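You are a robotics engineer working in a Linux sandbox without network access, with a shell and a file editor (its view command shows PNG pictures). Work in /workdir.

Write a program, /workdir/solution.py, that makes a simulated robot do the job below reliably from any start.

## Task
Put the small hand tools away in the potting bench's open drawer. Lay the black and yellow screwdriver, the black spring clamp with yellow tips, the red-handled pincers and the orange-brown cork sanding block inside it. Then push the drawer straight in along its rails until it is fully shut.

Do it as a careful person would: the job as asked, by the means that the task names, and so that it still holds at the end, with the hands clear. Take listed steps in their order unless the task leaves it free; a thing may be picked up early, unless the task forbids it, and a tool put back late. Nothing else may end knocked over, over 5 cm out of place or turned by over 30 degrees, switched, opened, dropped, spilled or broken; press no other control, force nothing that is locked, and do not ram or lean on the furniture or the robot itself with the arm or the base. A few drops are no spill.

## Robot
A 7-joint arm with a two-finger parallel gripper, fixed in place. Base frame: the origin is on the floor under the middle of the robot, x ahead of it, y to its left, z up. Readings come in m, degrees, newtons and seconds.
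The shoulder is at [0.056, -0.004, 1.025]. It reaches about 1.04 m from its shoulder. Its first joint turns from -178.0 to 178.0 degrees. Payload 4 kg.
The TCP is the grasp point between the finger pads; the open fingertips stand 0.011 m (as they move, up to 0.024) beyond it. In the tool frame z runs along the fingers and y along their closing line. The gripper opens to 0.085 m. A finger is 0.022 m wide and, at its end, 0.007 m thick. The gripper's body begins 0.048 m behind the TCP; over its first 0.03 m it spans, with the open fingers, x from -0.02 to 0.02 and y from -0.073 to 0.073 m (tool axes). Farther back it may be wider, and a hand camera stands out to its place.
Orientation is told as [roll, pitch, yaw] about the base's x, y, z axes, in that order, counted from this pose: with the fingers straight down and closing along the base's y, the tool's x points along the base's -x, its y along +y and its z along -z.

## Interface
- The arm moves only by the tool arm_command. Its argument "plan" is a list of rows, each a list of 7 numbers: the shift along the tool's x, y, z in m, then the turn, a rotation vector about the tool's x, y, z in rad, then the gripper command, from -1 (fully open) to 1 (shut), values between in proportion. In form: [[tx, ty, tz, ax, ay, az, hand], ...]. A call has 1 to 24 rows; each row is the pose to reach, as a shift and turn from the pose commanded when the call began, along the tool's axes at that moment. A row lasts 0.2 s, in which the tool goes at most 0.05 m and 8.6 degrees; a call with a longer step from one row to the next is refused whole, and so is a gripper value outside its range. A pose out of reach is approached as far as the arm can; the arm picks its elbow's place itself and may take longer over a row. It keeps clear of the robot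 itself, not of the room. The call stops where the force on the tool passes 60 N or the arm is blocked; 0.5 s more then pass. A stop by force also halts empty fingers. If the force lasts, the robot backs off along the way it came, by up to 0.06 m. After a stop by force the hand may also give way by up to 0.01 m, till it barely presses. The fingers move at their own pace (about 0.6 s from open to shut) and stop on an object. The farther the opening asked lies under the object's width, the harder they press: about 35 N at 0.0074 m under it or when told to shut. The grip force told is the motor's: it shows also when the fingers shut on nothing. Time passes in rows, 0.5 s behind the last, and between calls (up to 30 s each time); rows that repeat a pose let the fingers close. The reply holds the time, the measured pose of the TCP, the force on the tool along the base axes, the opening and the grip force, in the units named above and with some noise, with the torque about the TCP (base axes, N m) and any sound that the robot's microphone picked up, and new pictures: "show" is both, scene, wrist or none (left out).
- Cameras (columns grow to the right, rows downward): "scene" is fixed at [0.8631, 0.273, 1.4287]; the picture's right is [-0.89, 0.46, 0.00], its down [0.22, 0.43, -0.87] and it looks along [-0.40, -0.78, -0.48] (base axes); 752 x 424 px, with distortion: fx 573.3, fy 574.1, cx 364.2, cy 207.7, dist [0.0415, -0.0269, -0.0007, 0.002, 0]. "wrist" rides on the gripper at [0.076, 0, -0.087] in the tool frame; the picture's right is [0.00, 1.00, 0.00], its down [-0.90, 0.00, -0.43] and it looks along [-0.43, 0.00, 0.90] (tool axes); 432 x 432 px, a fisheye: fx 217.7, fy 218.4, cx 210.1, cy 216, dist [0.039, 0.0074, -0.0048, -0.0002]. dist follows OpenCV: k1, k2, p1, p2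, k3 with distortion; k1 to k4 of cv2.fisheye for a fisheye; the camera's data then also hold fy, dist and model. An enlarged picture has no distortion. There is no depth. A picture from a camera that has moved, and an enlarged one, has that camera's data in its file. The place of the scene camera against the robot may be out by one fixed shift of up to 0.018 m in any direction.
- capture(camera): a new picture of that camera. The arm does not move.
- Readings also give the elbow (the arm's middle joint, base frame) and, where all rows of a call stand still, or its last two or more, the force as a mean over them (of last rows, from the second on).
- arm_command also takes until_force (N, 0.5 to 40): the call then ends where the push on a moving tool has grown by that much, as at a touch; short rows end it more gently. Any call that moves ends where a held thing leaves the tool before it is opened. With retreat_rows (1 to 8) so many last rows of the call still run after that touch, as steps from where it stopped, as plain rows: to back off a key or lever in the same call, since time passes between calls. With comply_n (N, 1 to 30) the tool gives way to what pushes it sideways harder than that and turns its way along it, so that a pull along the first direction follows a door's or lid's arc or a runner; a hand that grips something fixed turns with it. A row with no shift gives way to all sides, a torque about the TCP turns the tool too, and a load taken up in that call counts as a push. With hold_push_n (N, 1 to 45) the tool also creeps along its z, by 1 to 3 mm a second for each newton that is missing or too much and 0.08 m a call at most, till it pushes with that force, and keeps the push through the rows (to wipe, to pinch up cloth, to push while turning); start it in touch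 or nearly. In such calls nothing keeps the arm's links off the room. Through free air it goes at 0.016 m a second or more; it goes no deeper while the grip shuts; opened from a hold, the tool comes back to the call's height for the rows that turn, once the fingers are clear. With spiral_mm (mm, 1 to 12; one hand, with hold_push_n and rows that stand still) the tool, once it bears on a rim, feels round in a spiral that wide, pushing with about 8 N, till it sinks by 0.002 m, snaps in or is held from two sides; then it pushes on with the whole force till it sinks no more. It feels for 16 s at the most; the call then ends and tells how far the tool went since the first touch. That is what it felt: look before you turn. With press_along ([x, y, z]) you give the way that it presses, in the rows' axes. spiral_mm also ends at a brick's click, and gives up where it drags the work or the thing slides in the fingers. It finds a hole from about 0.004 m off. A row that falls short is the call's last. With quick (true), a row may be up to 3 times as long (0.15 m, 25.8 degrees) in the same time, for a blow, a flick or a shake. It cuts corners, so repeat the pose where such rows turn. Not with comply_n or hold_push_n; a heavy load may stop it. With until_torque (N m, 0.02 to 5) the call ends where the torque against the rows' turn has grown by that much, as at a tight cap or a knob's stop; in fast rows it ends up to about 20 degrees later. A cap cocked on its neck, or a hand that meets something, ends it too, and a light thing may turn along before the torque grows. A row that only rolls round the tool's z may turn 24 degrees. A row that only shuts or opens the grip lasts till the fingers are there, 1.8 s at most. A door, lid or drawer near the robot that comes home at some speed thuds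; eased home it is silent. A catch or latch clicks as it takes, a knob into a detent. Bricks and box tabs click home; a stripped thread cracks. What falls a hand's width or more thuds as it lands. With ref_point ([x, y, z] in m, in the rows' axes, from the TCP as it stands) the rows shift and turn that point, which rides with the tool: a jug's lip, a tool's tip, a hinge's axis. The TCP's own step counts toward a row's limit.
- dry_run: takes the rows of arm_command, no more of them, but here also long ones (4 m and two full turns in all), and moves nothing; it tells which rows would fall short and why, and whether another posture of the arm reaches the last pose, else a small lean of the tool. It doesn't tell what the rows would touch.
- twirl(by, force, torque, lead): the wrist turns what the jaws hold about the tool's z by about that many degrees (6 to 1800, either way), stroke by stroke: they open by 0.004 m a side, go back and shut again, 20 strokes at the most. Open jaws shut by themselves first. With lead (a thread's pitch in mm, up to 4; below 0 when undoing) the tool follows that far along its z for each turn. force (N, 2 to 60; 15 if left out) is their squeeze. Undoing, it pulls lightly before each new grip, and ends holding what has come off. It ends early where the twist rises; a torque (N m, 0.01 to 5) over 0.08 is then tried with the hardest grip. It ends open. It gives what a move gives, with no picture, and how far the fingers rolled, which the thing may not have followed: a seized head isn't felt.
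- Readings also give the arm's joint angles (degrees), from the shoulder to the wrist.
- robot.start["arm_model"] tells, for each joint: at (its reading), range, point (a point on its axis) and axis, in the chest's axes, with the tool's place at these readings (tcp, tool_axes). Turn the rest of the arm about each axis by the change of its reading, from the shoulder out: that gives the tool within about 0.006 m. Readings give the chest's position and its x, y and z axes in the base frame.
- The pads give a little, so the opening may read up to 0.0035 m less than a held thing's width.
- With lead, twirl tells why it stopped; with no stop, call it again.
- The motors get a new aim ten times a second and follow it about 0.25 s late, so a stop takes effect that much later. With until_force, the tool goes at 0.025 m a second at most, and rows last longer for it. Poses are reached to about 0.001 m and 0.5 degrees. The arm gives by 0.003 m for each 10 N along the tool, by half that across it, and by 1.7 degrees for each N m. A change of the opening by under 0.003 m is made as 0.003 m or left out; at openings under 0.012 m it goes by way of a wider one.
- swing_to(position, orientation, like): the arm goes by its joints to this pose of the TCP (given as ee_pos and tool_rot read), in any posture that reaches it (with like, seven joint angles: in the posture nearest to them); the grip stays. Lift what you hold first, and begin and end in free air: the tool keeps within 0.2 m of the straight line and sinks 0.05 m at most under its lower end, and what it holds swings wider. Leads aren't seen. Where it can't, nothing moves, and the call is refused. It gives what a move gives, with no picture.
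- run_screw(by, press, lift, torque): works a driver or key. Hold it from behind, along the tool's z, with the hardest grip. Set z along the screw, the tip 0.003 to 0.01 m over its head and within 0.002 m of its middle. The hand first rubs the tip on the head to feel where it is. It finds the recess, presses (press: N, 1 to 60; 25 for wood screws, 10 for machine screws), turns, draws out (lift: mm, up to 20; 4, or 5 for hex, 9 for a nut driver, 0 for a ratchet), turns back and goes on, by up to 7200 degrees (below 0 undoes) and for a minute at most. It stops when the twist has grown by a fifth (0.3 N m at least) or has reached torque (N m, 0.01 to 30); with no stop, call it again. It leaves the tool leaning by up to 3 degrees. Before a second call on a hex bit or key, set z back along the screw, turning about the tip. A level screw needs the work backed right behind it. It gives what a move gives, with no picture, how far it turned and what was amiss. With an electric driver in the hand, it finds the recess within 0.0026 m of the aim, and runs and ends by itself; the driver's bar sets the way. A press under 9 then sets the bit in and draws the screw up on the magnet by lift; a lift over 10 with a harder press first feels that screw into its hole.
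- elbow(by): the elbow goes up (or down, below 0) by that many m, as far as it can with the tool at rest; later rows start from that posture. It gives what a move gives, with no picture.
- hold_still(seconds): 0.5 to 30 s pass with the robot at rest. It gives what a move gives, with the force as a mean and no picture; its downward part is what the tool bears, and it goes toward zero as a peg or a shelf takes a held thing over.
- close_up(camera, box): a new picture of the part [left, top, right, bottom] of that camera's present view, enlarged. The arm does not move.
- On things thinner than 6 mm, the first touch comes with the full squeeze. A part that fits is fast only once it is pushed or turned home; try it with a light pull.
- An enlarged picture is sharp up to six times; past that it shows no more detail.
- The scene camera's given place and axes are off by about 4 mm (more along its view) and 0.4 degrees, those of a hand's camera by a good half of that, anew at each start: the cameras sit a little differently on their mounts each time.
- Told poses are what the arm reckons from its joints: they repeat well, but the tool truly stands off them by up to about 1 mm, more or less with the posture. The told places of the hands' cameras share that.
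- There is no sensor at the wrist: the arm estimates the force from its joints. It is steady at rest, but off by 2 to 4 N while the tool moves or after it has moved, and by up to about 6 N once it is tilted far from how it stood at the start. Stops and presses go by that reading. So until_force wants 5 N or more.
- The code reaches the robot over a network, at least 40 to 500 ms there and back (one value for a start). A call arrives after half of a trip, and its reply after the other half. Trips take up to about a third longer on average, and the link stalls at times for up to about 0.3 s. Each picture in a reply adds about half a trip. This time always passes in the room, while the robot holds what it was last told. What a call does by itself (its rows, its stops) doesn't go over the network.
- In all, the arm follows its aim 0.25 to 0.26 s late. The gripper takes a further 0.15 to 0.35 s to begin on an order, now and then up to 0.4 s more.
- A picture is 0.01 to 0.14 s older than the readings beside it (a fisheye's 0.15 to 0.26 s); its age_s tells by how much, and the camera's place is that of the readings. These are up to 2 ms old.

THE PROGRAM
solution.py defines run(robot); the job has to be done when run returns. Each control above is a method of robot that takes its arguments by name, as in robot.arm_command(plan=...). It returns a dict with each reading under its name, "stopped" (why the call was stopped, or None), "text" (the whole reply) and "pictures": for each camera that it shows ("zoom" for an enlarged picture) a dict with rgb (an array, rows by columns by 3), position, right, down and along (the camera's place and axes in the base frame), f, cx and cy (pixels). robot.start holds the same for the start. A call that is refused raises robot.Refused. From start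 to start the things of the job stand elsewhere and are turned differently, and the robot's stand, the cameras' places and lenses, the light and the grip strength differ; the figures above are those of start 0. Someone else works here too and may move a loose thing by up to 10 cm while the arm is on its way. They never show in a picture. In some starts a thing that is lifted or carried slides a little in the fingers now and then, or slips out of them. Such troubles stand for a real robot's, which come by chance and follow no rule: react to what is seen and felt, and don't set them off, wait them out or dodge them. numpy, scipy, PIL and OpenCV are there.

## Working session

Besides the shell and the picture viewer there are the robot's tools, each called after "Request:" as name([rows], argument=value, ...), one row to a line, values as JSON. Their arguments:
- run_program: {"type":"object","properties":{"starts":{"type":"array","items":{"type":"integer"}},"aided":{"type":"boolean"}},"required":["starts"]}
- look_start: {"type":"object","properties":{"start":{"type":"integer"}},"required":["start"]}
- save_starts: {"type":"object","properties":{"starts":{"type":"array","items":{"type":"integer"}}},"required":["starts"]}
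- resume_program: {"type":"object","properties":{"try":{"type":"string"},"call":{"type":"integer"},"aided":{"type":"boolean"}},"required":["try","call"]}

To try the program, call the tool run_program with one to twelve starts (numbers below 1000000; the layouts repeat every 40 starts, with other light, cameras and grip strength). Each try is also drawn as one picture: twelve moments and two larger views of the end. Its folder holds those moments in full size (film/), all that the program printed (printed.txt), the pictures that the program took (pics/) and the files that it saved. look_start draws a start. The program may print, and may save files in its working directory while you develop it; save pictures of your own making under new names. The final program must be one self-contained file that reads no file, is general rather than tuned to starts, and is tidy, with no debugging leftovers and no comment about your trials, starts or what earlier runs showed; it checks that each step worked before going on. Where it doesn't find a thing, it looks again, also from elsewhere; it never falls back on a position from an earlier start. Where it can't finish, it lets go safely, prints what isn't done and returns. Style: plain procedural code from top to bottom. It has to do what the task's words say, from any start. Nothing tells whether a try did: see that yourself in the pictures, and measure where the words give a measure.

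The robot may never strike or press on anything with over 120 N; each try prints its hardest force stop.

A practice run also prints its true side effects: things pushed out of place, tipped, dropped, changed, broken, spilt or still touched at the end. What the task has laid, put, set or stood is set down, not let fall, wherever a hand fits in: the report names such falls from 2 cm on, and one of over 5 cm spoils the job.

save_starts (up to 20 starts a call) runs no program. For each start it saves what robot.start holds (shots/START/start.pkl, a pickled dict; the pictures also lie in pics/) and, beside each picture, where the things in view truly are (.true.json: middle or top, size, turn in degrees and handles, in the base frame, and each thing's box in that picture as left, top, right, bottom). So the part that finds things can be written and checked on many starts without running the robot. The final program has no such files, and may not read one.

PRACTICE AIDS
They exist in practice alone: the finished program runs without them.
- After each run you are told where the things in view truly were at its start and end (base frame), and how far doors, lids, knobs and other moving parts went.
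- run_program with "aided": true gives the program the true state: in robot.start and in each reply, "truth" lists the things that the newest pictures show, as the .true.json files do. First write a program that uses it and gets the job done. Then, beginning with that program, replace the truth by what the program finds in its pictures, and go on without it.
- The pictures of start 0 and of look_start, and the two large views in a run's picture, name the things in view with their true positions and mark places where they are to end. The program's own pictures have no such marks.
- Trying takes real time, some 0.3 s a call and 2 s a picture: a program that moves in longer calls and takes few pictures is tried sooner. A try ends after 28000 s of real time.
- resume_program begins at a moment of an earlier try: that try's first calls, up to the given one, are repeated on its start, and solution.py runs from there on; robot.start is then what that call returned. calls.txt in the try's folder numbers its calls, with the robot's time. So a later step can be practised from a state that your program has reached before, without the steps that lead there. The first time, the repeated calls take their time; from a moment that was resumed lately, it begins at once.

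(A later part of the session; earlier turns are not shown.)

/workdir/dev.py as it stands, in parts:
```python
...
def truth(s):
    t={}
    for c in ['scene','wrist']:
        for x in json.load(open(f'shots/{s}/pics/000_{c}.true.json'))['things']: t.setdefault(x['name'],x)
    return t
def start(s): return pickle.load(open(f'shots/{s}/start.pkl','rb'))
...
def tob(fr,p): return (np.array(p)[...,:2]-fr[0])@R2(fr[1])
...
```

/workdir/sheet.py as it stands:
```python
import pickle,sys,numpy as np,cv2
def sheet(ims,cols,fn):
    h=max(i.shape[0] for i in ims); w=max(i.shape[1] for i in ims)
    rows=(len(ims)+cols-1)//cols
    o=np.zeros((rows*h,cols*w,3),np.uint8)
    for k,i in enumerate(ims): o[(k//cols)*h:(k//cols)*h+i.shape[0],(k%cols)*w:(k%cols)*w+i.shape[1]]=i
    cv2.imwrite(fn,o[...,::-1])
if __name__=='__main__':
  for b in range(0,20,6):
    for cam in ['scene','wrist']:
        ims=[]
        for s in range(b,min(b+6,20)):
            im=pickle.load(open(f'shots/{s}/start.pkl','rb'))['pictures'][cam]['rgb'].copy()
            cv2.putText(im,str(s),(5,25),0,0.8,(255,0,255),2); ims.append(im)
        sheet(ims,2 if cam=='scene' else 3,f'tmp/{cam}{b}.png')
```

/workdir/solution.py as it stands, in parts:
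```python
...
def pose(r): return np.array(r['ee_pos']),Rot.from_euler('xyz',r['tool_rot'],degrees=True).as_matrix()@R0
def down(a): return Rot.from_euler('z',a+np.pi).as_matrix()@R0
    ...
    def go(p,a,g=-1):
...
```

View /workdir/tmp/a.png

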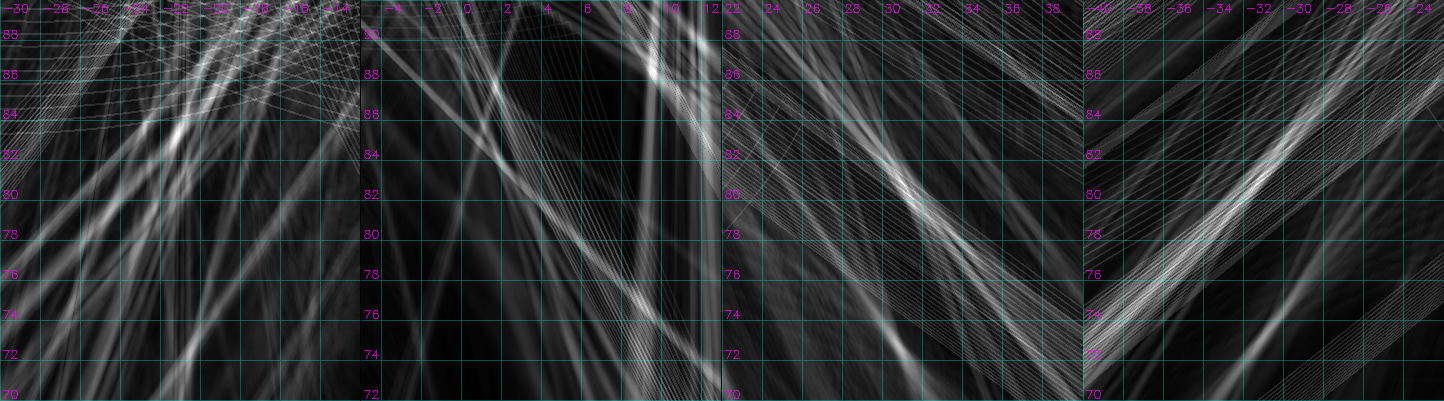

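View /workdir/tmp/b.png

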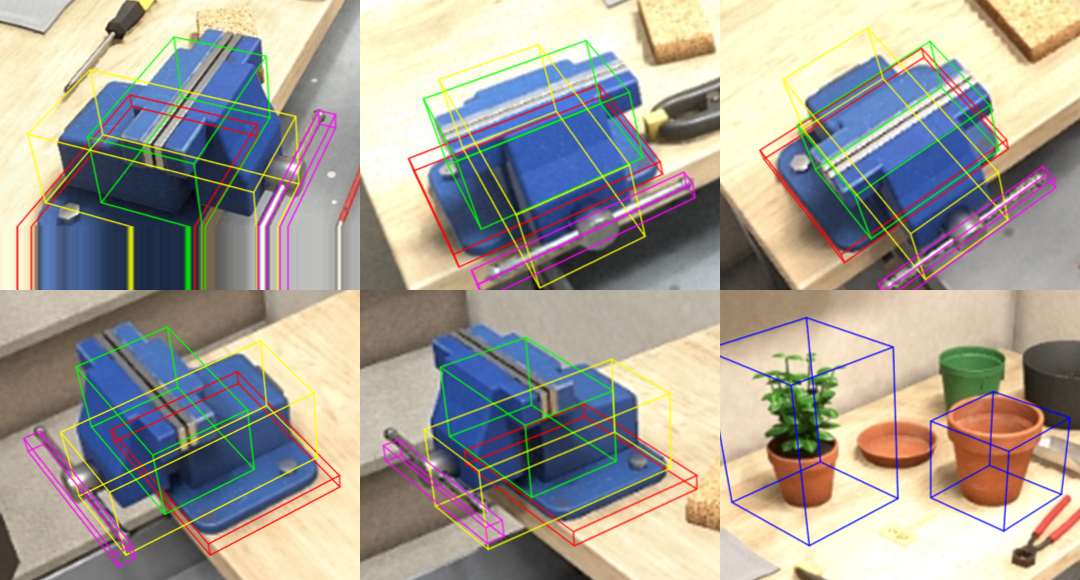

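```bash
cd /workdir; python3 - <<'E'
s=open('solution.py').read()
s=s[:s.index("    def goR")]
s+='''
    def goR(p,Q,g=1,**kw):
        p0,R=pose(S['r']);p=np.array(p);rv=Rot.from_matrix(R.T@Q).as_rotvec()
        n=int(max(np.linalg.norm(p-p0)/0.04,np.linalg.norm(rv)/0.14,1))+1
        ts=list(np.linspace(0,1,n+1)[1:])
        r=robot.arm_command(plan=[[*(R.T@(p-p0)*t),*(rv*t),g] for t in ts],**kw)
        S['r']=r;print(np.round((np.array(r['ee_pos'])-p)*1000).astype(int),np.round(r['joint angles']).astype(int),r['stopped'],r['ft_force'],r['clock'],[l[:110] for l in r['text'].split('\\n')[9:-2] if 'allow' not in l])
    def L(lu,lv,spin=0):
        d=B(lu,lv,0)-B(0,0,0)
        return Rot.from_rotvec(np.cross([0,0,-1],np.radians(d))).as_matrix()@down(A+np.pi/2+np.radians(spin))
    go(B(0,-0.1,1.05),A+np.pi/2)
    for lu,lv,sp in [(0,30,0),(-15,30,0),(15,30,0),(35,0,0),(-35,0,90),(0,25,-90),(0,-20,90)]:
        print(lu,lv,sp)
        goR(B(0.05,0,1.0),L(0,10,sp))
        goR(B(0.05,-0.07,0.98),L(lu,lv,sp))
        goR(B(0.05,-0.07,0.85),L(lu,lv,sp))
        goR(B(0.05,-0.07,0.98),L(lu,lv,sp))
        goR(B(0.05,0,1.0),L(0,10,0))
    print('push')
    goR(B(0,-0.31,0.95),L(0,0))
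    goR(B(0,-0.31,0.785),L(0,0))
    goR(B(0,-0.12,0.785),L(0,0),until_force=25)
    goR(B(0,-0.15,0.785),L(0,0))
    goR(B(0,-0.14,0.78),L(0,38))
    goR(B(0,0.025,0.78),L(0,38),until_force=20,show='both')
    goR(B(0,-0.1,0.78),L(0,38),show='both')
    goR(B(0,-0.1,1.0),L(0,10),show='both')
'''
open('solution.py','w').write(s)
E
```

```text
(no output)
```

Request:
run_program(starts=[3,11], aided=true)

```text
start 3: the program ran to its end; ended at 93 s after 44 calls; force stops 0; side effects: none; picture: runs/006_start3/film.png
truly, at the start (base frame, m): cross-head screwdriver middle [0.466, 0.551, 0.893], turned -45.0 degrees; left potting bench drawer inside top [0.342, 0.524, 0.727], turned -45.0 degrees; spring clamp middle [0.279, 0.638, 0.892], turned 130.0 degrees; pincers middle [0.633, 0.559, 0.887], turned 117.0 degrees; sanding block middle [0.422, 0.742, 0.895], turned 30.0 degrees; left potting bench drawer middle [0.273, 0.455, 0.759], slid to 0.3 (shut 0.0, open 0.385); masking tape middle [0.385, 0.327, 0.739], turned -45.0 degrees
truly, at the end (base frame, m): cross-head screwdriver middle [0.466, 0.551, 0.893], turned -45.0 degrees; spring clamp middle [0.279, 0.638, 0.892], turned 130.0 degrees; pincers middle [0.633, 0.559, 0.887], turned 117.0 degrees; sanding block middle [0.422, 0.742, 0.895], turned 30.0 degrees; left potting bench drawer middle [0.485, 0.667, 0.759], slid to -0.0 (shut 0.0, open 0.385); vice screw bar middle [0.098, 0.691, 0.926], turned to 0.0 degrees (shut 0.0, open 200.0); vice jaw middle [0.15, 0.744, 0.95], slid to 0.0 (shut 0.0, open 0.08); pincers handle middle [0.649, 0.561, 0.887], turned to 0.0 degrees (shut 0.0, open 35.0)
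truly, parts that move: left potting bench drawer slides from 0 (shut) to 385 (open) mm: 300 at the start, -0 to 300 on the way, -0 at the end; vice screw bar turns from 0 (shut) to 200 (open) degrees: 0 at the start, 0 to 0 on the way, 0 at the end; vice jaw slides from 0 (shut) to 80 (open) mm: 0 at the start, 0 to 0 on the way, 0 at the end; pincers handle turns from 0 (shut) to 35 (open) degrees: 0 at the start, 0 to 0 on the way, 0 at the end
  22  16] None [0.6, 2.0, -1.5] 17.6 []
[1 0 0] [65 32 13 72 -6 66 -8] None [1.4, 0.7, -0.2] 19.1 []
15 30 0
[-1  0  0] [66 32 13 72 -6 66 -8] None [1.9, 1.3, 0.0] 20.1 []
[ 0  0 -1] [ 94  21  27 106  28  37 -46] None [0.5, 1.3, -1.3] 22.2 []
[0 0 0] [ 97  37  32 115  33  15 -59] None [-1.3, 2.8, -1.3] 23.6 []
[ 0 -1  1] [ 94  20  26 106  29  38 -47] None [-0.2, 2.2, -0.8] 25.2 []
[ 0  1 -1] [ 61  32   5  71  -1  67 -12] None [-0.5, 2.6, -0.4] 26.6 []
35 0 0
[ 0 -1  1] [ 61  32   5  72  -1  66 -11] None [-0.3, 2.2, -0.7] 27.7 []
[-1  1  0] [ 83  43  15  66  21  88 -30] None [0.9, 2.9, -0.2] 29.4 []
[ 1 -1  0] [ 83  52  14  75  21  73 -37] None [-0.3, 2.4, 1.2] 30.8 []
[0 0 0] [ 83  43  14  67  22  88 -30] None [0.5, 1.7, -0.2] 32.2 []
[ 0 -1 -1] [ 61  32   5  72  -1  66 -12] None [0.7, 0.4, -0.9] 33.8 []
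-35 0 90
[0 0 0] [ 49  34 -17  71  13  67  69] None [-0.1, 0.6, -1.3] 36.9 []
[0 0 1] [ 19  36 -33  85 -18  64  97] None [2.4, -0.7, -1.7] 38.5 []
[-1 -1 -1] [ 19  48 -32  93 -16  47 104] None [1.0, 1.9, -0.7] 40.1 []
[0 0 1] [ 19  37 -33  84 -18  64  97] None [1.9, 1.1, -0.2] 41.7 []
[1 0 0] [ 60  32   4  72   0  66 -12] None [0.4, 1.1, -0.8] 44.7 []
0 25 -90
[-1  0  0] [ 72  33  26  73 -14  67 -92] None [0.2, 0.9, -2.3] 47.8 []
[0 0 0] [ 88  18  33 106  -8  34 -98] None [-0.6, 2.3, -0.7] 49.0 []
[ 1 -1 -1] [ 78  31  21 116 -17  12 -91] None [0.9, 1.3, -1.1] 50.5 []
[ 0 -1  1] [ 89  18  34 106  -8  34 -98] None [1.5, 1.4, -1.5] 51.9 []
[ 0  0 -1] [ 62  32   7  72  -2  66 -11] None [-0.6, 1.4, -1.1] 55.0 []
0 -20 90
[-1  1  0] [ 51  33 -14  72  11  67  70] None [0.4, 1.5, -1.8] 58.0 []
[0 0 1] [ 50  48 -15  50   5 102  73] None [1.7, 1.0, 0.0] 59.4 []
[-1 -1 -1] [ 50  54 -13  63   5  84  74] None [-0.2, 2.1, -0.3] 60.9 []
[0 0 1] [ 51  48 -14  51   5 102  73] None [-0.5, 0.4, -1.8] 62.5 []
[0 0 1] [ 63  32   9  72  -3  67 -10] None [-0.5, 2.0, -0.3] 65.5 []
push
[ 0 -1 -2] [ 79   7   1 119   0  54 -33] None [0.1, 0.3, 0.1] 67.9 []
[ 0 -1  0] [ 79  30   1 131  -2  20 -31] None [0.0, 0.7, -0.6] 69.5 []
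[-1 -1  0] [ 66  42   1  99   0  39 -20] None [-3.0, -1.9, -0.4] 77.8 []
[2 2 1] [ 68  40   1 104   0  36 -22] None [0.5, 0.8, -0.9] 79.0 []
[0 0 0] [102  45  30 136  -5 -28 -35] None [0.0, 2.2, -0.6] 81.0 []
[-6 -7 -5] [ 84  49  24 110   4 -10 -33] None [-11.5, -6.1, -3.3] 88.2 ['chest position: [-0.0002, -0.0, 1.0248]']
[7 6 4] [ 96  45  29 130  -3 -24 -33] None [-1.0, 2.9, -0.5] 89.7 []
[ 0  1 -1] [ 79  22  16  90  -3  60 -18] None [0.2, 0.3, -0.6] 92.8 []

start 11: the program ran to its end; ended at 99 s after 45 calls; force stops 0; side effects: none; picture: runs/006_start11/film.png
truly, at the start (base frame, m): cross-head screwdriver middle [0.83, 0.235, 0.893], turned -35.0 degrees; left potting bench drawer inside top [0.624, 0.1, 0.727], turned -45.0 degrees; spring clamp middle [0.726, 0.104, 0.892], turned -169.0 degrees; pincers middle [0.84, -0.044, 0.887], turned -26.0 degrees; sanding block middle [0.588, 0.225, 0.895], turned 79.0 degrees; left potting bench drawer middle [0.556, 0.031, 0.759], slid to 0.3 (shut 0.0, open 0.385)
truly, at the end (base frame, m): cross-head screwdriver middle [0.83, 0.235, 0.893], turned -35.0 degrees; spring clamp middle [0.733, 0.106, 0.892], turned -171.0 degrees; pincers middle [0.84, -0.044, 0.887], turned -26.0 degrees; sanding block middle [0.588, 0.225, 0.895], turned 79.0 degrees; left potting bench drawer middle [0.768, 0.243, 0.759], slid to -0.0 (shut 0.0, open 0.385); vice screw bar middle [0.38, 0.267, 0.926], turned to 0.0 degrees (shut 0.0, open 200.0); pincers handle middle [0.828, -0.055, 0.887], turned to 0.0 degrees (shut 0.0, open 35.0); vice jaw middle [0.433, 0.32, 0.95], slid to 0.0 (shut 0.0, open 0.08)
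truly, parts that move: left potting bench drawer slides from 0 (shut) to 385 (open) mm: 300 at the start, -0 to 300 on the way, -0 at the end; vice screw bar turns from 0 (shut) to 200 (open) degrees: 0 at the start, 0 to 0 on the way, 0 at the end; pincers handle turns from 0 (shut) to 35 (open) degrees: 0 at the start, 0 to 0 on the way, 0 at the end; vice jaw slides from 0 (shut) to 80 (open) mm: 0 at the start, 0 to 0 on the way, 0 at the end
-33  37 -29  81 -18  62  63] None [0.3, -1.2, 0.4] 19.3 []
[1 0 0] [ -5  38 -15  63   3  72  38] None [-0.9, -1.0, 0.1] 20.7 []
15 30 0
[0 1 0] [ -5  38 -15  63   3  72  38] None [0.8, -1.1, 1.9] 21.6 []
[ 0 -1  1] [-25  21 -25 107  -7  23  55] None [0.1, -0.9, 0.1] 23.2 []
[ 0  1 -1] [-24  36 -25 116  -4   0  56] None [1.9, -1.7, 0.9] 24.7 []
[1 0 0] [-24  21 -25 106  -8  23  55] None [-0.5, -0.9, 1.5] 26.8 []
[0 0 1] [ -5  38 -15  63   3  72  38] None [0.2, -1.1, 0.0] 29.0 []
35 0 0
[0 0 0] [ -5  38 -15  63   3  72  38] None [0.1, -1.2, -0.1] 29.9 []
[1 0 0] [21 26  5 97 40 47  2] None [1.5, -0.2, 1.7] 31.6 []
[-1  0 -1] [ 27  38  13 106  52  30 -17] None [0.1, 1.9, 1.6] 32.9 []
[ 1  0 -1] [21 26  5 97 40 48  2] None [0.7, -1.2, 1.1] 35.0 []
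[ 0 -1  1] [ -4  38 -14  63   3  73  38] None [0.6, -1.6, 1.3] 36.6 []
-35 0 90
[-1  0  0] [-14  41 -34  63  17  73 119] None [1.6, -0.6, 0.0] 39.5 []
[0 0 0] [-16  64 -34  26   4 117 129] None [1.2, -1.3, -0.1] 41.2 []
[0 0 1] [-18  70 -33  40   6 101 133] None [0.4, -0.4, 1.0] 43.3 []
[ 0  0 -2] [-16  64 -34  26   4 118 129] None [2.2, -0.6, -1.3] 45.5 []
[0 0 0] [ -3  38 -11  63   1  72  39] None [-0.2, 0.3, 0.3] 48.6 []
0 25 -90
[0 0 0] [  7  37   9  64 -13  73 -42] None [1.4, -0.9, 0.3] 51.7 []
[1 1 0] [-11  26  -3  91 -24  50 -22] None [1.4, -0.9, 0.9] 52.7 []
[-1 -1  0] [-15  37  -8 101 -31  31 -11] None [-0.1, -0.6, 1.5] 54.8 []
[1 0 0] [-11  26  -2  91 -25  51 -22] None [0.7, 0.1, 0.0] 56.9 []
[-1  0  1] [ -5  38 -15  63   3  72  38] None [2.0, -1.5, 1.6] 60.6 []
0 -20 90
[ 0 -1  0] [-14  42 -35  62  18  74 119] None [1.8, 0.6, 1.7] 63.6 []
[0 1 1] [ -1  51 -25  46  29 103 118] None [1.2, 0.0, -0.3] 64.9 []
[-1 -1 -1] [ -2  57 -24  58  30  87 113] None [0.8, 0.2, 0.6] 66.3 []
[ 0  0 -1] [  0  51 -24  45  28 104 119] None [0.9, -0.1, 0.6] 68.4 []
[0 0 1] [ -6  38 -16  63   4  72  38] None [1.4, -1.5, 0.2] 71.5 []
push
[0 2 0] [-30  15 -13 109   4  56  60] None [-0.4, -0.9, 1.3] 74.4 []
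[-1 -1  0] [-26  34  -8 121  10  26  54] None [1.3, -0.9, 1.5] 76.7 []
[-1 -2 -1] [-3 42 -7 98  8 40 36] None [-1.9, -2.5, 2.2] 84.9 []
[2 1 0] [ -6  40  -7 103   8  36  39] None [-0.4, -0.9, 0.9] 85.8 []
[ 0  0 -1] [-53  55 -46 123   6  -1  67] None [0.3, -0.2, 1.3] 87.5 []
[-8 -8 -5] [-28  56 -38 106  -2   1  57] None [-12.7, -13.8, 3.1] 94.6 ['chest position: [-0.0002, -0.0003, 1.0247]']
[8 8 5] [-45  54 -44 119   5  -3  62] None [1.3, -1.3, 0.9] 96.0 []
[ 0  0 -1] [-19  25 -27  87   5  63  38] None [1.0, -1.7, 0.1] 98.5 []
```

```bash
cd /workdir; mkdir -p src; cat > src/a_head.py <<'E'
"""Put four hand tools into the potting bench's open drawer and push the drawer shut.

Once the bench is found, all geometry is in the bench frame: the origin lies under the middle of
the open drawer, x runs along the bench to the right, y along the rails into the bench, z up.
Lengths are in metres and angles in radians, unless a name says otherwise.
"""
import itertools
from types import SimpleNamespace as Record

import cv2
import numpy as np
from scipy import ndimage, optimize
from scipy.spatial.transform import Rotation

# ---------------------------------------------------------------- sizes of things

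TOP_Z, UNDER_Z, EDGE_Y = 0.88, 0.84, 0.017          # worktop: face, underside, front edge
FLOOR_Z, RIM_Z, HALF_WIDTH = 0.727, 0.808, 0.309    # drawer: floor, top of its sides, inside
PANEL_Y, PANEL_Z, FRONT_Y = (-0.228, -0.211), 0.835, -0.206   # its front panel and inner wall
HANDLE_Y, HANDLE_Z = -0.273, 0.778                  # the face of its handle
RECESS = 0.055                                      # the shut panel lies this far behind the edge

# Boxes as (x0, x1, y0, y1, top).
DRAWER_WALLS = [(-0.33, 0.33, PANEL_Y[0], FRONT_Y, PANEL_Z), (-0.07, 0.07, HANDLE_Y, FRONT_Y, 0.785),
                (-0.33, -HALF_WIDTH, FRONT_Y, 0.2, RIM_Z), (HALF_WIDTH, 0.33, FRONT_Y, 0.2, RIM_Z)]
WORKTOP = (-0.43, 1.2, EDGE_Y, 0.62, TOP_Z)
VICE = [(-0.377, -0.205, 0.02, 0.155, 0.895), (-0.335, -0.247, 0.02, 0.15, 0.96),
        (-0.333, -0.249, -0.035, 0.09, 1.022), (-0.356, -0.226, 0.012, 0.075, 1.022),
        (-0.375, -0.207, -0.066, -0.044, 0.94)]

# A tool lies along its own x. Its strokes are (colour, half width, points of the centre line) and
# are mirrored in y. It is gripped across at one of `grips`, where it is `width` wide. The rolls are
# those about its long axis that the hand may have at picking and may add at laying it down.
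TOOLS = {
    "screwdriver": Record(
        height=0.026, width=0.028, grips=(-0.052, -0.066, -0.08), tip_gap=0.0025,
        pick_roll_deg=(0, 10, 20), lay_roll_deg=(0, 12, 24),
        strokes=[("dark", 0.0130, [(-0.099, 0), (-0.075, 0)]),
                 ("dark", 0.0128, [(-0.047, 0), (0.0, 0)]),
                 ("steel", 0.003, [(0.0, 0), (0.1, 0)]),
                 ("yellow", 0.0142, [(-0.075, 0), (-0.047, 0)])]),
    "spring clamp": Record(
        height=0.025, width=0.053, grips=(0.027,), tip_gap=0.0025,
        pick_roll_deg=(0, 6), lay_roll_deg=(0, 7, 13),
        strokes=[("dark", 0.0068, [(0.065, 0.009), (0.054, 0.016), (0.04, 0.019), (0.015, 0.0205),
                                   (-0.02, 0.025), (-0.06, 0.034)]),
                 ("steel", 0.008, [(0.005, 0), (0.005, 0.015)]),
                 ("yellow", 0.0055, [(-0.032, 0.037), (-0.078, 0.041)]),
                 ("yellow", 0.0075, [(0.055, 0), (0.075, 0)])]),
    "pincers": Record(
        height=0.014, width=0.039, grips=(0.008, -0.008), tip_gap=0.0015,
        pick_roll_deg=(0,), lay_roll_deg=(0, 9, 18),
        strokes=[("dark", 0.004, [(0.025, 0.0125), (0.048, 0.0095), (0.063, 0.002)]),
                 ("dark", 0.0095, [(0.062, 0), (0.081, 0)]),
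                 ("dark", 0.004, [(0.079, 0.007), (0.091, 0.0145), (0.103, 0.009), (0.104, 0)]),
                 ("red", 0.0062, [(0.025, 0.0125), (-0.03, 0.017), (-0.107, 0.02)])]),
    "sanding block": Record(
        height=0.03, width=0.062, grips=(0.0, -0.015, 0.015, -0.03, 0.03), tip_gap=0.004,
        pick_roll_deg=(0, 5, 10), lay_roll_deg=(0, 8, 16),
        strokes=[("cork", 0.031, [(-0.055, 0), (0.055, 0)])]),
}

SHOULDER = np.array([0.058, 0.0, 1.025])            # in the base frame
UPPER_ARM, FOREARM, HAND_LENGTH = 0.421, 0.3145, 0.3095
MAX_OPENING = 0.085
UP = np.array([0.0, 0.0, 1.0])


# ---------------------------------------------------------------- geometry

def wrap(angle):
    return (angle + np.pi) % (2 * np.pi) - np.pi


def turn(axis, angle):
    """Rotation matrix about the x, y or z axis."""
    i, j = {"x": (1, 2), "y": (2, 0), "z": (0, 1)}[axis]
    matrix = np.eye(3)
    matrix[i, i] = matrix[j, j] = np.cos(angle)
    matrix[j, i], matrix[i, j] = np.sin(angle), -np.sin(angle)
    return matrix


def placed(points, pose, z=0.0):
    """Points of a thing that stands at pose (x, y, yaw) on the level z."""
    return np.asarray(points) @ turn("z", pose[2]).T + [pose[0], pose[1], z]


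def along_line(corners, spacing):
    """Points along a polyline, no farther apart than spacing."""
    corners = np.asarray(corners, float)
    parts = [np.linspace(a, b, int(np.linalg.norm(b - a) / spacing) + 1, endpoint=False)
             for a, b in zip(corners, corners[1:])]
    return np.vstack(parts + [corners[-1:]])


def level_grid(area, z, cell):
    """The points of a level sheet over area (x0, x1, y0, y1); rows run along y, columns along x."""
    x, y = np.meshgrid(np.arange(area[0], area[1], cell), np.arange(area[2], area[3], cell))
    return np.dstack([x, y, np.full(x.shape, z)])


def fill_hull(image, pixels, value):
    hull = cv2.convexHull(np.round(np.asarray(pixels) * 16).astype(np.int32))
    cv2.fillConvexPoly(image, hull, value, cv2.LINE_8, 4)


def ramp(value, low, high):
    return np.clip((value - low) / (high - low), 0, 1)


def climb(score, guess, steps):
    """The nearby maximum of score, and its value."""
    steps = np.asarray(steps, float)
    simplex = np.vstack([np.zeros(len(steps)), np.eye(len(steps))])
    best = optimize.minimize(lambda d: -score(guess + d * steps), simplex[0], method="Nelder-Mead",
                             options={"initial_simplex": simplex, "xatol": 0.03, "fatol": 1e-3})
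    return guess + best.x * steps, -best.fun


# ---------------------------------------------------------------- pictures

def in_frame(picture, frame):
    """The picture with its camera told in the frame (x, y, yaw)."""
    axes = turn("z", frame[2])
    moved = {key: np.asarray(picture[key]) @ axes for key in ("right", "down", "along")}
    moved["position"] = (np.asarray(picture["position"]) - [frame[0], frame[1], 0]) @ axes
    return {**picture, **moved}


def project(picture, points):
    """Columns and rows at which points show, and whether they are in the field of view."""
    rays = points - picture["position"]
    x, y, z = rays @ picture["right"], rays @ picture["down"], rays @ picture["along"]
    k = picture.get("dist", np.zeros(5))
    radius = np.hypot(x, y) + 1e-9
    angle = np.arctan2(radius, z)
    if picture.get("model") == "fisheye":
        scale = angle * np.polyval([k[3], k[2], k[1], k[0], 1], angle ** 2) / radius
        x, y = x * scale, y * scale
    else:
        x, y = x / np.maximum(z, 0.01), y / np.maximum(z, 0.01)
        r2 = np.minimum(x * x + y * y, 2.0)
        scale = np.polyval([k[4], k[1], k[0], 1], r2)
        x, y = (x * scale + 2 * k[2] * x * y + k[3] * (r2 + 2 * x * x),
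                y * scale + 2 * k[3] * x * y + k[2] * (r2 + 2 * y * y))
    column = picture["cx"] + picture["f"] * x
    row = picture["cy"] + picture.get("fy", picture["f"]) * y
    rows, columns = picture["rgb"].shape[:2]
    inside = (angle < 1.05) & (column > 1) & (column < columns - 2) & (row > 1) & (row < rows - 2)
    return column.astype(np.float32), row.astype(np.float32), inside


def sample(picture, points):
    """Colours at a 2-D array of points, and where these are in view and not behind the hand."""
    column, row, seen = project(picture, points)
    if "hand" in picture:
        seen &= cv2.remap(picture["hand"], column, row, cv2.INTER_NEAREST) == 0
    rgb = cv2.remap(picture["rgb"], column, row, cv2.INTER_LINEAR, borderMode=cv2.BORDER_REPLICATE)
    return rgb.astype(np.float32), seen


E
cat > src/c_bench.py <<'E'
# ---------------------------------------------------------------- finding the bench

def bench_guesses(pictures):
    """Likely bench frames: a grey drawer before a wooden top, with a blue vice at its left."""
    cell, reach = 0.015, 1.5
    patches = [("wood", TOP_Z, [((-0.2, 0.6, 0.03, 0.25), 1.0), ((-0.25, 0.25, -0.2, 0.0), -1.0)]),
               ("grey", RIM_Z, [((-0.3, 0.3, -0.22, -0.03), 0.7)]),
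               ("blue", 0.94, [((-0.35, -0.23, -0.02, 0.14), 1.5)])]
    layers = []
    for colour, z, _ in patches:
        total, count = 0, 0
        for picture in pictures:
            rgb, seen = sample(picture, level_grid((-reach, reach, -reach, reach), z, cell))
            warmth = (rgb[..., 0] - rgb[..., 2]) / (rgb.max(2) + 20)
            share = {"wood": ramp(rgb[..., 0], 190, 230) * ramp(rgb[..., 1], 150, 190),
                     "grey": ramp(np.abs(warmth + 0.03), 0.12, 0.05) * ramp(rgb[..., 0], 215, 190),
                     "blue": ramp(warmth, -0.2, -0.35)}[colour]
            total, count = total + share * seen, count + seen
        layers.append((total / np.maximum(count, 1)).astype(np.float32))
    half = 45
    guesses = []
    for yaw in np.radians(np.arange(-180, 180, 3)):
        score = 0
        for layer, (_, _, areas) in zip(layers, patches):
            kernel = np.zeros((2 * half + 1, 2 * half + 1), np.float32)
            for (x0, x1, y0, y1), weight in areas:
                corners = placed(list(itertools.product((x0, x1), (y0, y1), (0,))), (0, 0, yaw))
                fill_hull(kernel, corners[:, :2] / cell + half, weight * cell ** 2 / (x1 - x0) / (y1 - y0))
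            score = score + cv2.filter2D(layer, -1, kernel, borderType=cv2.BORDER_CONSTANT)
        row, column = np.unravel_index(score.argmax(), score.shape)
        guesses.append((score.max(), np.array([column * cell - reach, row * cell - reach, yaw])))
    return [frame for _, frame in sorted(guesses, key=lambda guess: -guess[0])[:6]]


def edge_score(pictures, frame, blur):
    """How well the edges of worktop and drawer show where this frame puts them, from 0 to 1."""
    edges = [((-0.19, EDGE_Y, TOP_Z), (0.6, EDGE_Y, TOP_Z)), ((-0.19, EDGE_Y, UNDER_Z), (0.3, EDGE_Y, UNDER_Z))]
    edges += [((-0.32, y, PANEL_Z), (0.32, y, PANEL_Z)) for y in PANEL_Y]
    edges += [((x, -0.2, RIM_Z), (x, -0.02, RIM_Z)) for x in (-0.313, -HALF_WIDTH, HALF_WIDTH, 0.313)]
    points = placed(np.array([np.linspace(a, b, 24) for a, b in edges]), frame)
    total, count = 0.0, 20.0
    for picture in pictures:
        across = np.cross(points - picture["position"], points[:, -1:] - points[:, :1])
        across *= blur / np.linalg.norm(across, axis=2, keepdims=True)
        offsets = np.array([-1.6, -1.0, -0.4, 0.4, 1.0, 1.6])
        rgb, seen = sample(picture, np.vstack([points + across * offset for offset in offsets]))
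        rgb = np.log(rgb + 20).reshape(6, *points.shape)
        seen = seen.reshape(6, *points.shape[:2]).all(0)
        step = np.tanh(4 * np.tensordot([-0.2, -0.35, -0.45, 0.45, 0.35, 0.2], rgb, 1))
        total += np.abs((step * seen[..., None]).sum(1)).mean(1).sum()
        count += seen.sum()
    return total / count


def fit_bench(pictures, frame, blurs):
    """The frame moved to where the bench's edges fit the pictures best, and the fit's score."""
    for blur in blurs:
        frame, score = climb(lambda f: edge_score(pictures, f, blur), frame, (blur, blur, 3 * blur))
    return frame, score


E
cat src/a_head.py src/c_bench.py > tmp/t1.py; cp tmp/t1.py t1.py; python3 - <<'E'
from dev import *
import t1,time
np.set_printoptions(precision=1,suppress=True)
for s in range(28):
    d=start(s);fr=frame(truth(s));P=list(d['pictures'].values());t0=time.time()
    m=np.zeros((432,432),np.uint8);m[335:]=1;m[245:,:145]=1;m[245:,280:]=1;d['pictures']['wrist']['hand']=m
    G=t1.bench_guesses(P)
    err=lambda f:np.r_[tob(fr,f)*1000,np.degrees(t1.wrap(f[2]-fr[1]))]
    F=max([t1.fit_bench(P,g,(0.02,0.01,0.005)) for g in G],key=lambda x:x[1])
    print(s,err(G[0]),err(F[0]),round(F[1],2),round(time.time()-t0,1))
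E
```

```text
0 [  4.9 -14.8  -3. ] [6.  9.9 0.5] 0.49 5.7
1 [-26.   8.   0.] [ 0.8 13.6  0.3] 0.66 5.6
2 [-2.8 -7.1 -3. ] [-8.9 -2.7 -0.1] 0.41 5.6
3 [  1.4 -18.4  -3. ] [-0.7  2.6  0.1] 0.68 5.6
4 [1.4 2.8 3. ] [ 2.5  1.6 -0.1] 0.59 5.8
5 [ 1.4 17.   6. ] [-3.6  2.8 -0. ] 0.59 5.9
6 [-18.4  14.1   3. ] [-3.4 -2.2 -0.4] 0.49 5.5
7 [ -9.2 -14.8  -3. ] [-4.2  8.3  0.5] 0.53 6.0
8 [-13.4 -17.7  -3. ] [-18.3   2.3  -0.5] 0.41 5.5
9 [-37.5 -14.8  -3. ] [-18.9   2.7   0.1] 0.55 5.6
10 [ 13.4 -17.7  -3. ] [-8.8  3.  -0.2] 0.56 5.5
11 [0.7 7.8 3. ] [ 0.5 14.4  0.1] 0.54 5.7
12 [-26.   3.   0.] [-26.1   2.9  -0.1] 0.45 5.8
13 [-2.8 14.1  3. ] [-67.7  -1.2  -0.4] 0.51 5.7
14 [ -2.1 -14.8  -3. ] [-11.9  -2.5  -0.3] 0.48 5.6
15 [ 15.6 -18.4  -3. ] [-4.3  6.   0.1] 0.45 5.5
16 [-26.  -2.   0.] [-20.2   3.5   0.1] 0.61 5.6
17 [-7.1  2.8  3. ] [-0.4 -9.2 -0.8] 0.49 5.9
18 [-11.  -2.   0.] [-32.4   0.9  -0. ] 0.48 5.8
19 [-11.  -7.   0.] [-2.9  2.5 -0.2] 0.54 5.8
20 [ 2.8 -7.1  3. ] [-51.1   2.4  -0.2] 0.61 5.8
21 [ 13.4 -17.7   3. ] [57.3 10.9 -0.7] 0.52 5.5
22 [ 2.8 -7.1  0. ] [-1.7  1.4  0. ] 0.58 5.6
23 [  2.8 -28.3  -3. ] [-3.2  0.1 -0.7] 0.51 5.6
24 [  9. -12.   0.] [ 2.7 10.7  0.3] 0.51 5.5
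25 [-1.  3.  0.] [-7.  -3.8  0.2] 0.51 5.5
26 [  4. -17.   0.] [10.1  2.5  0.1] 0.55 5.6
27 [-6. -2.  3.] [18.5  6.1  0. ] 0.48 5.7
```

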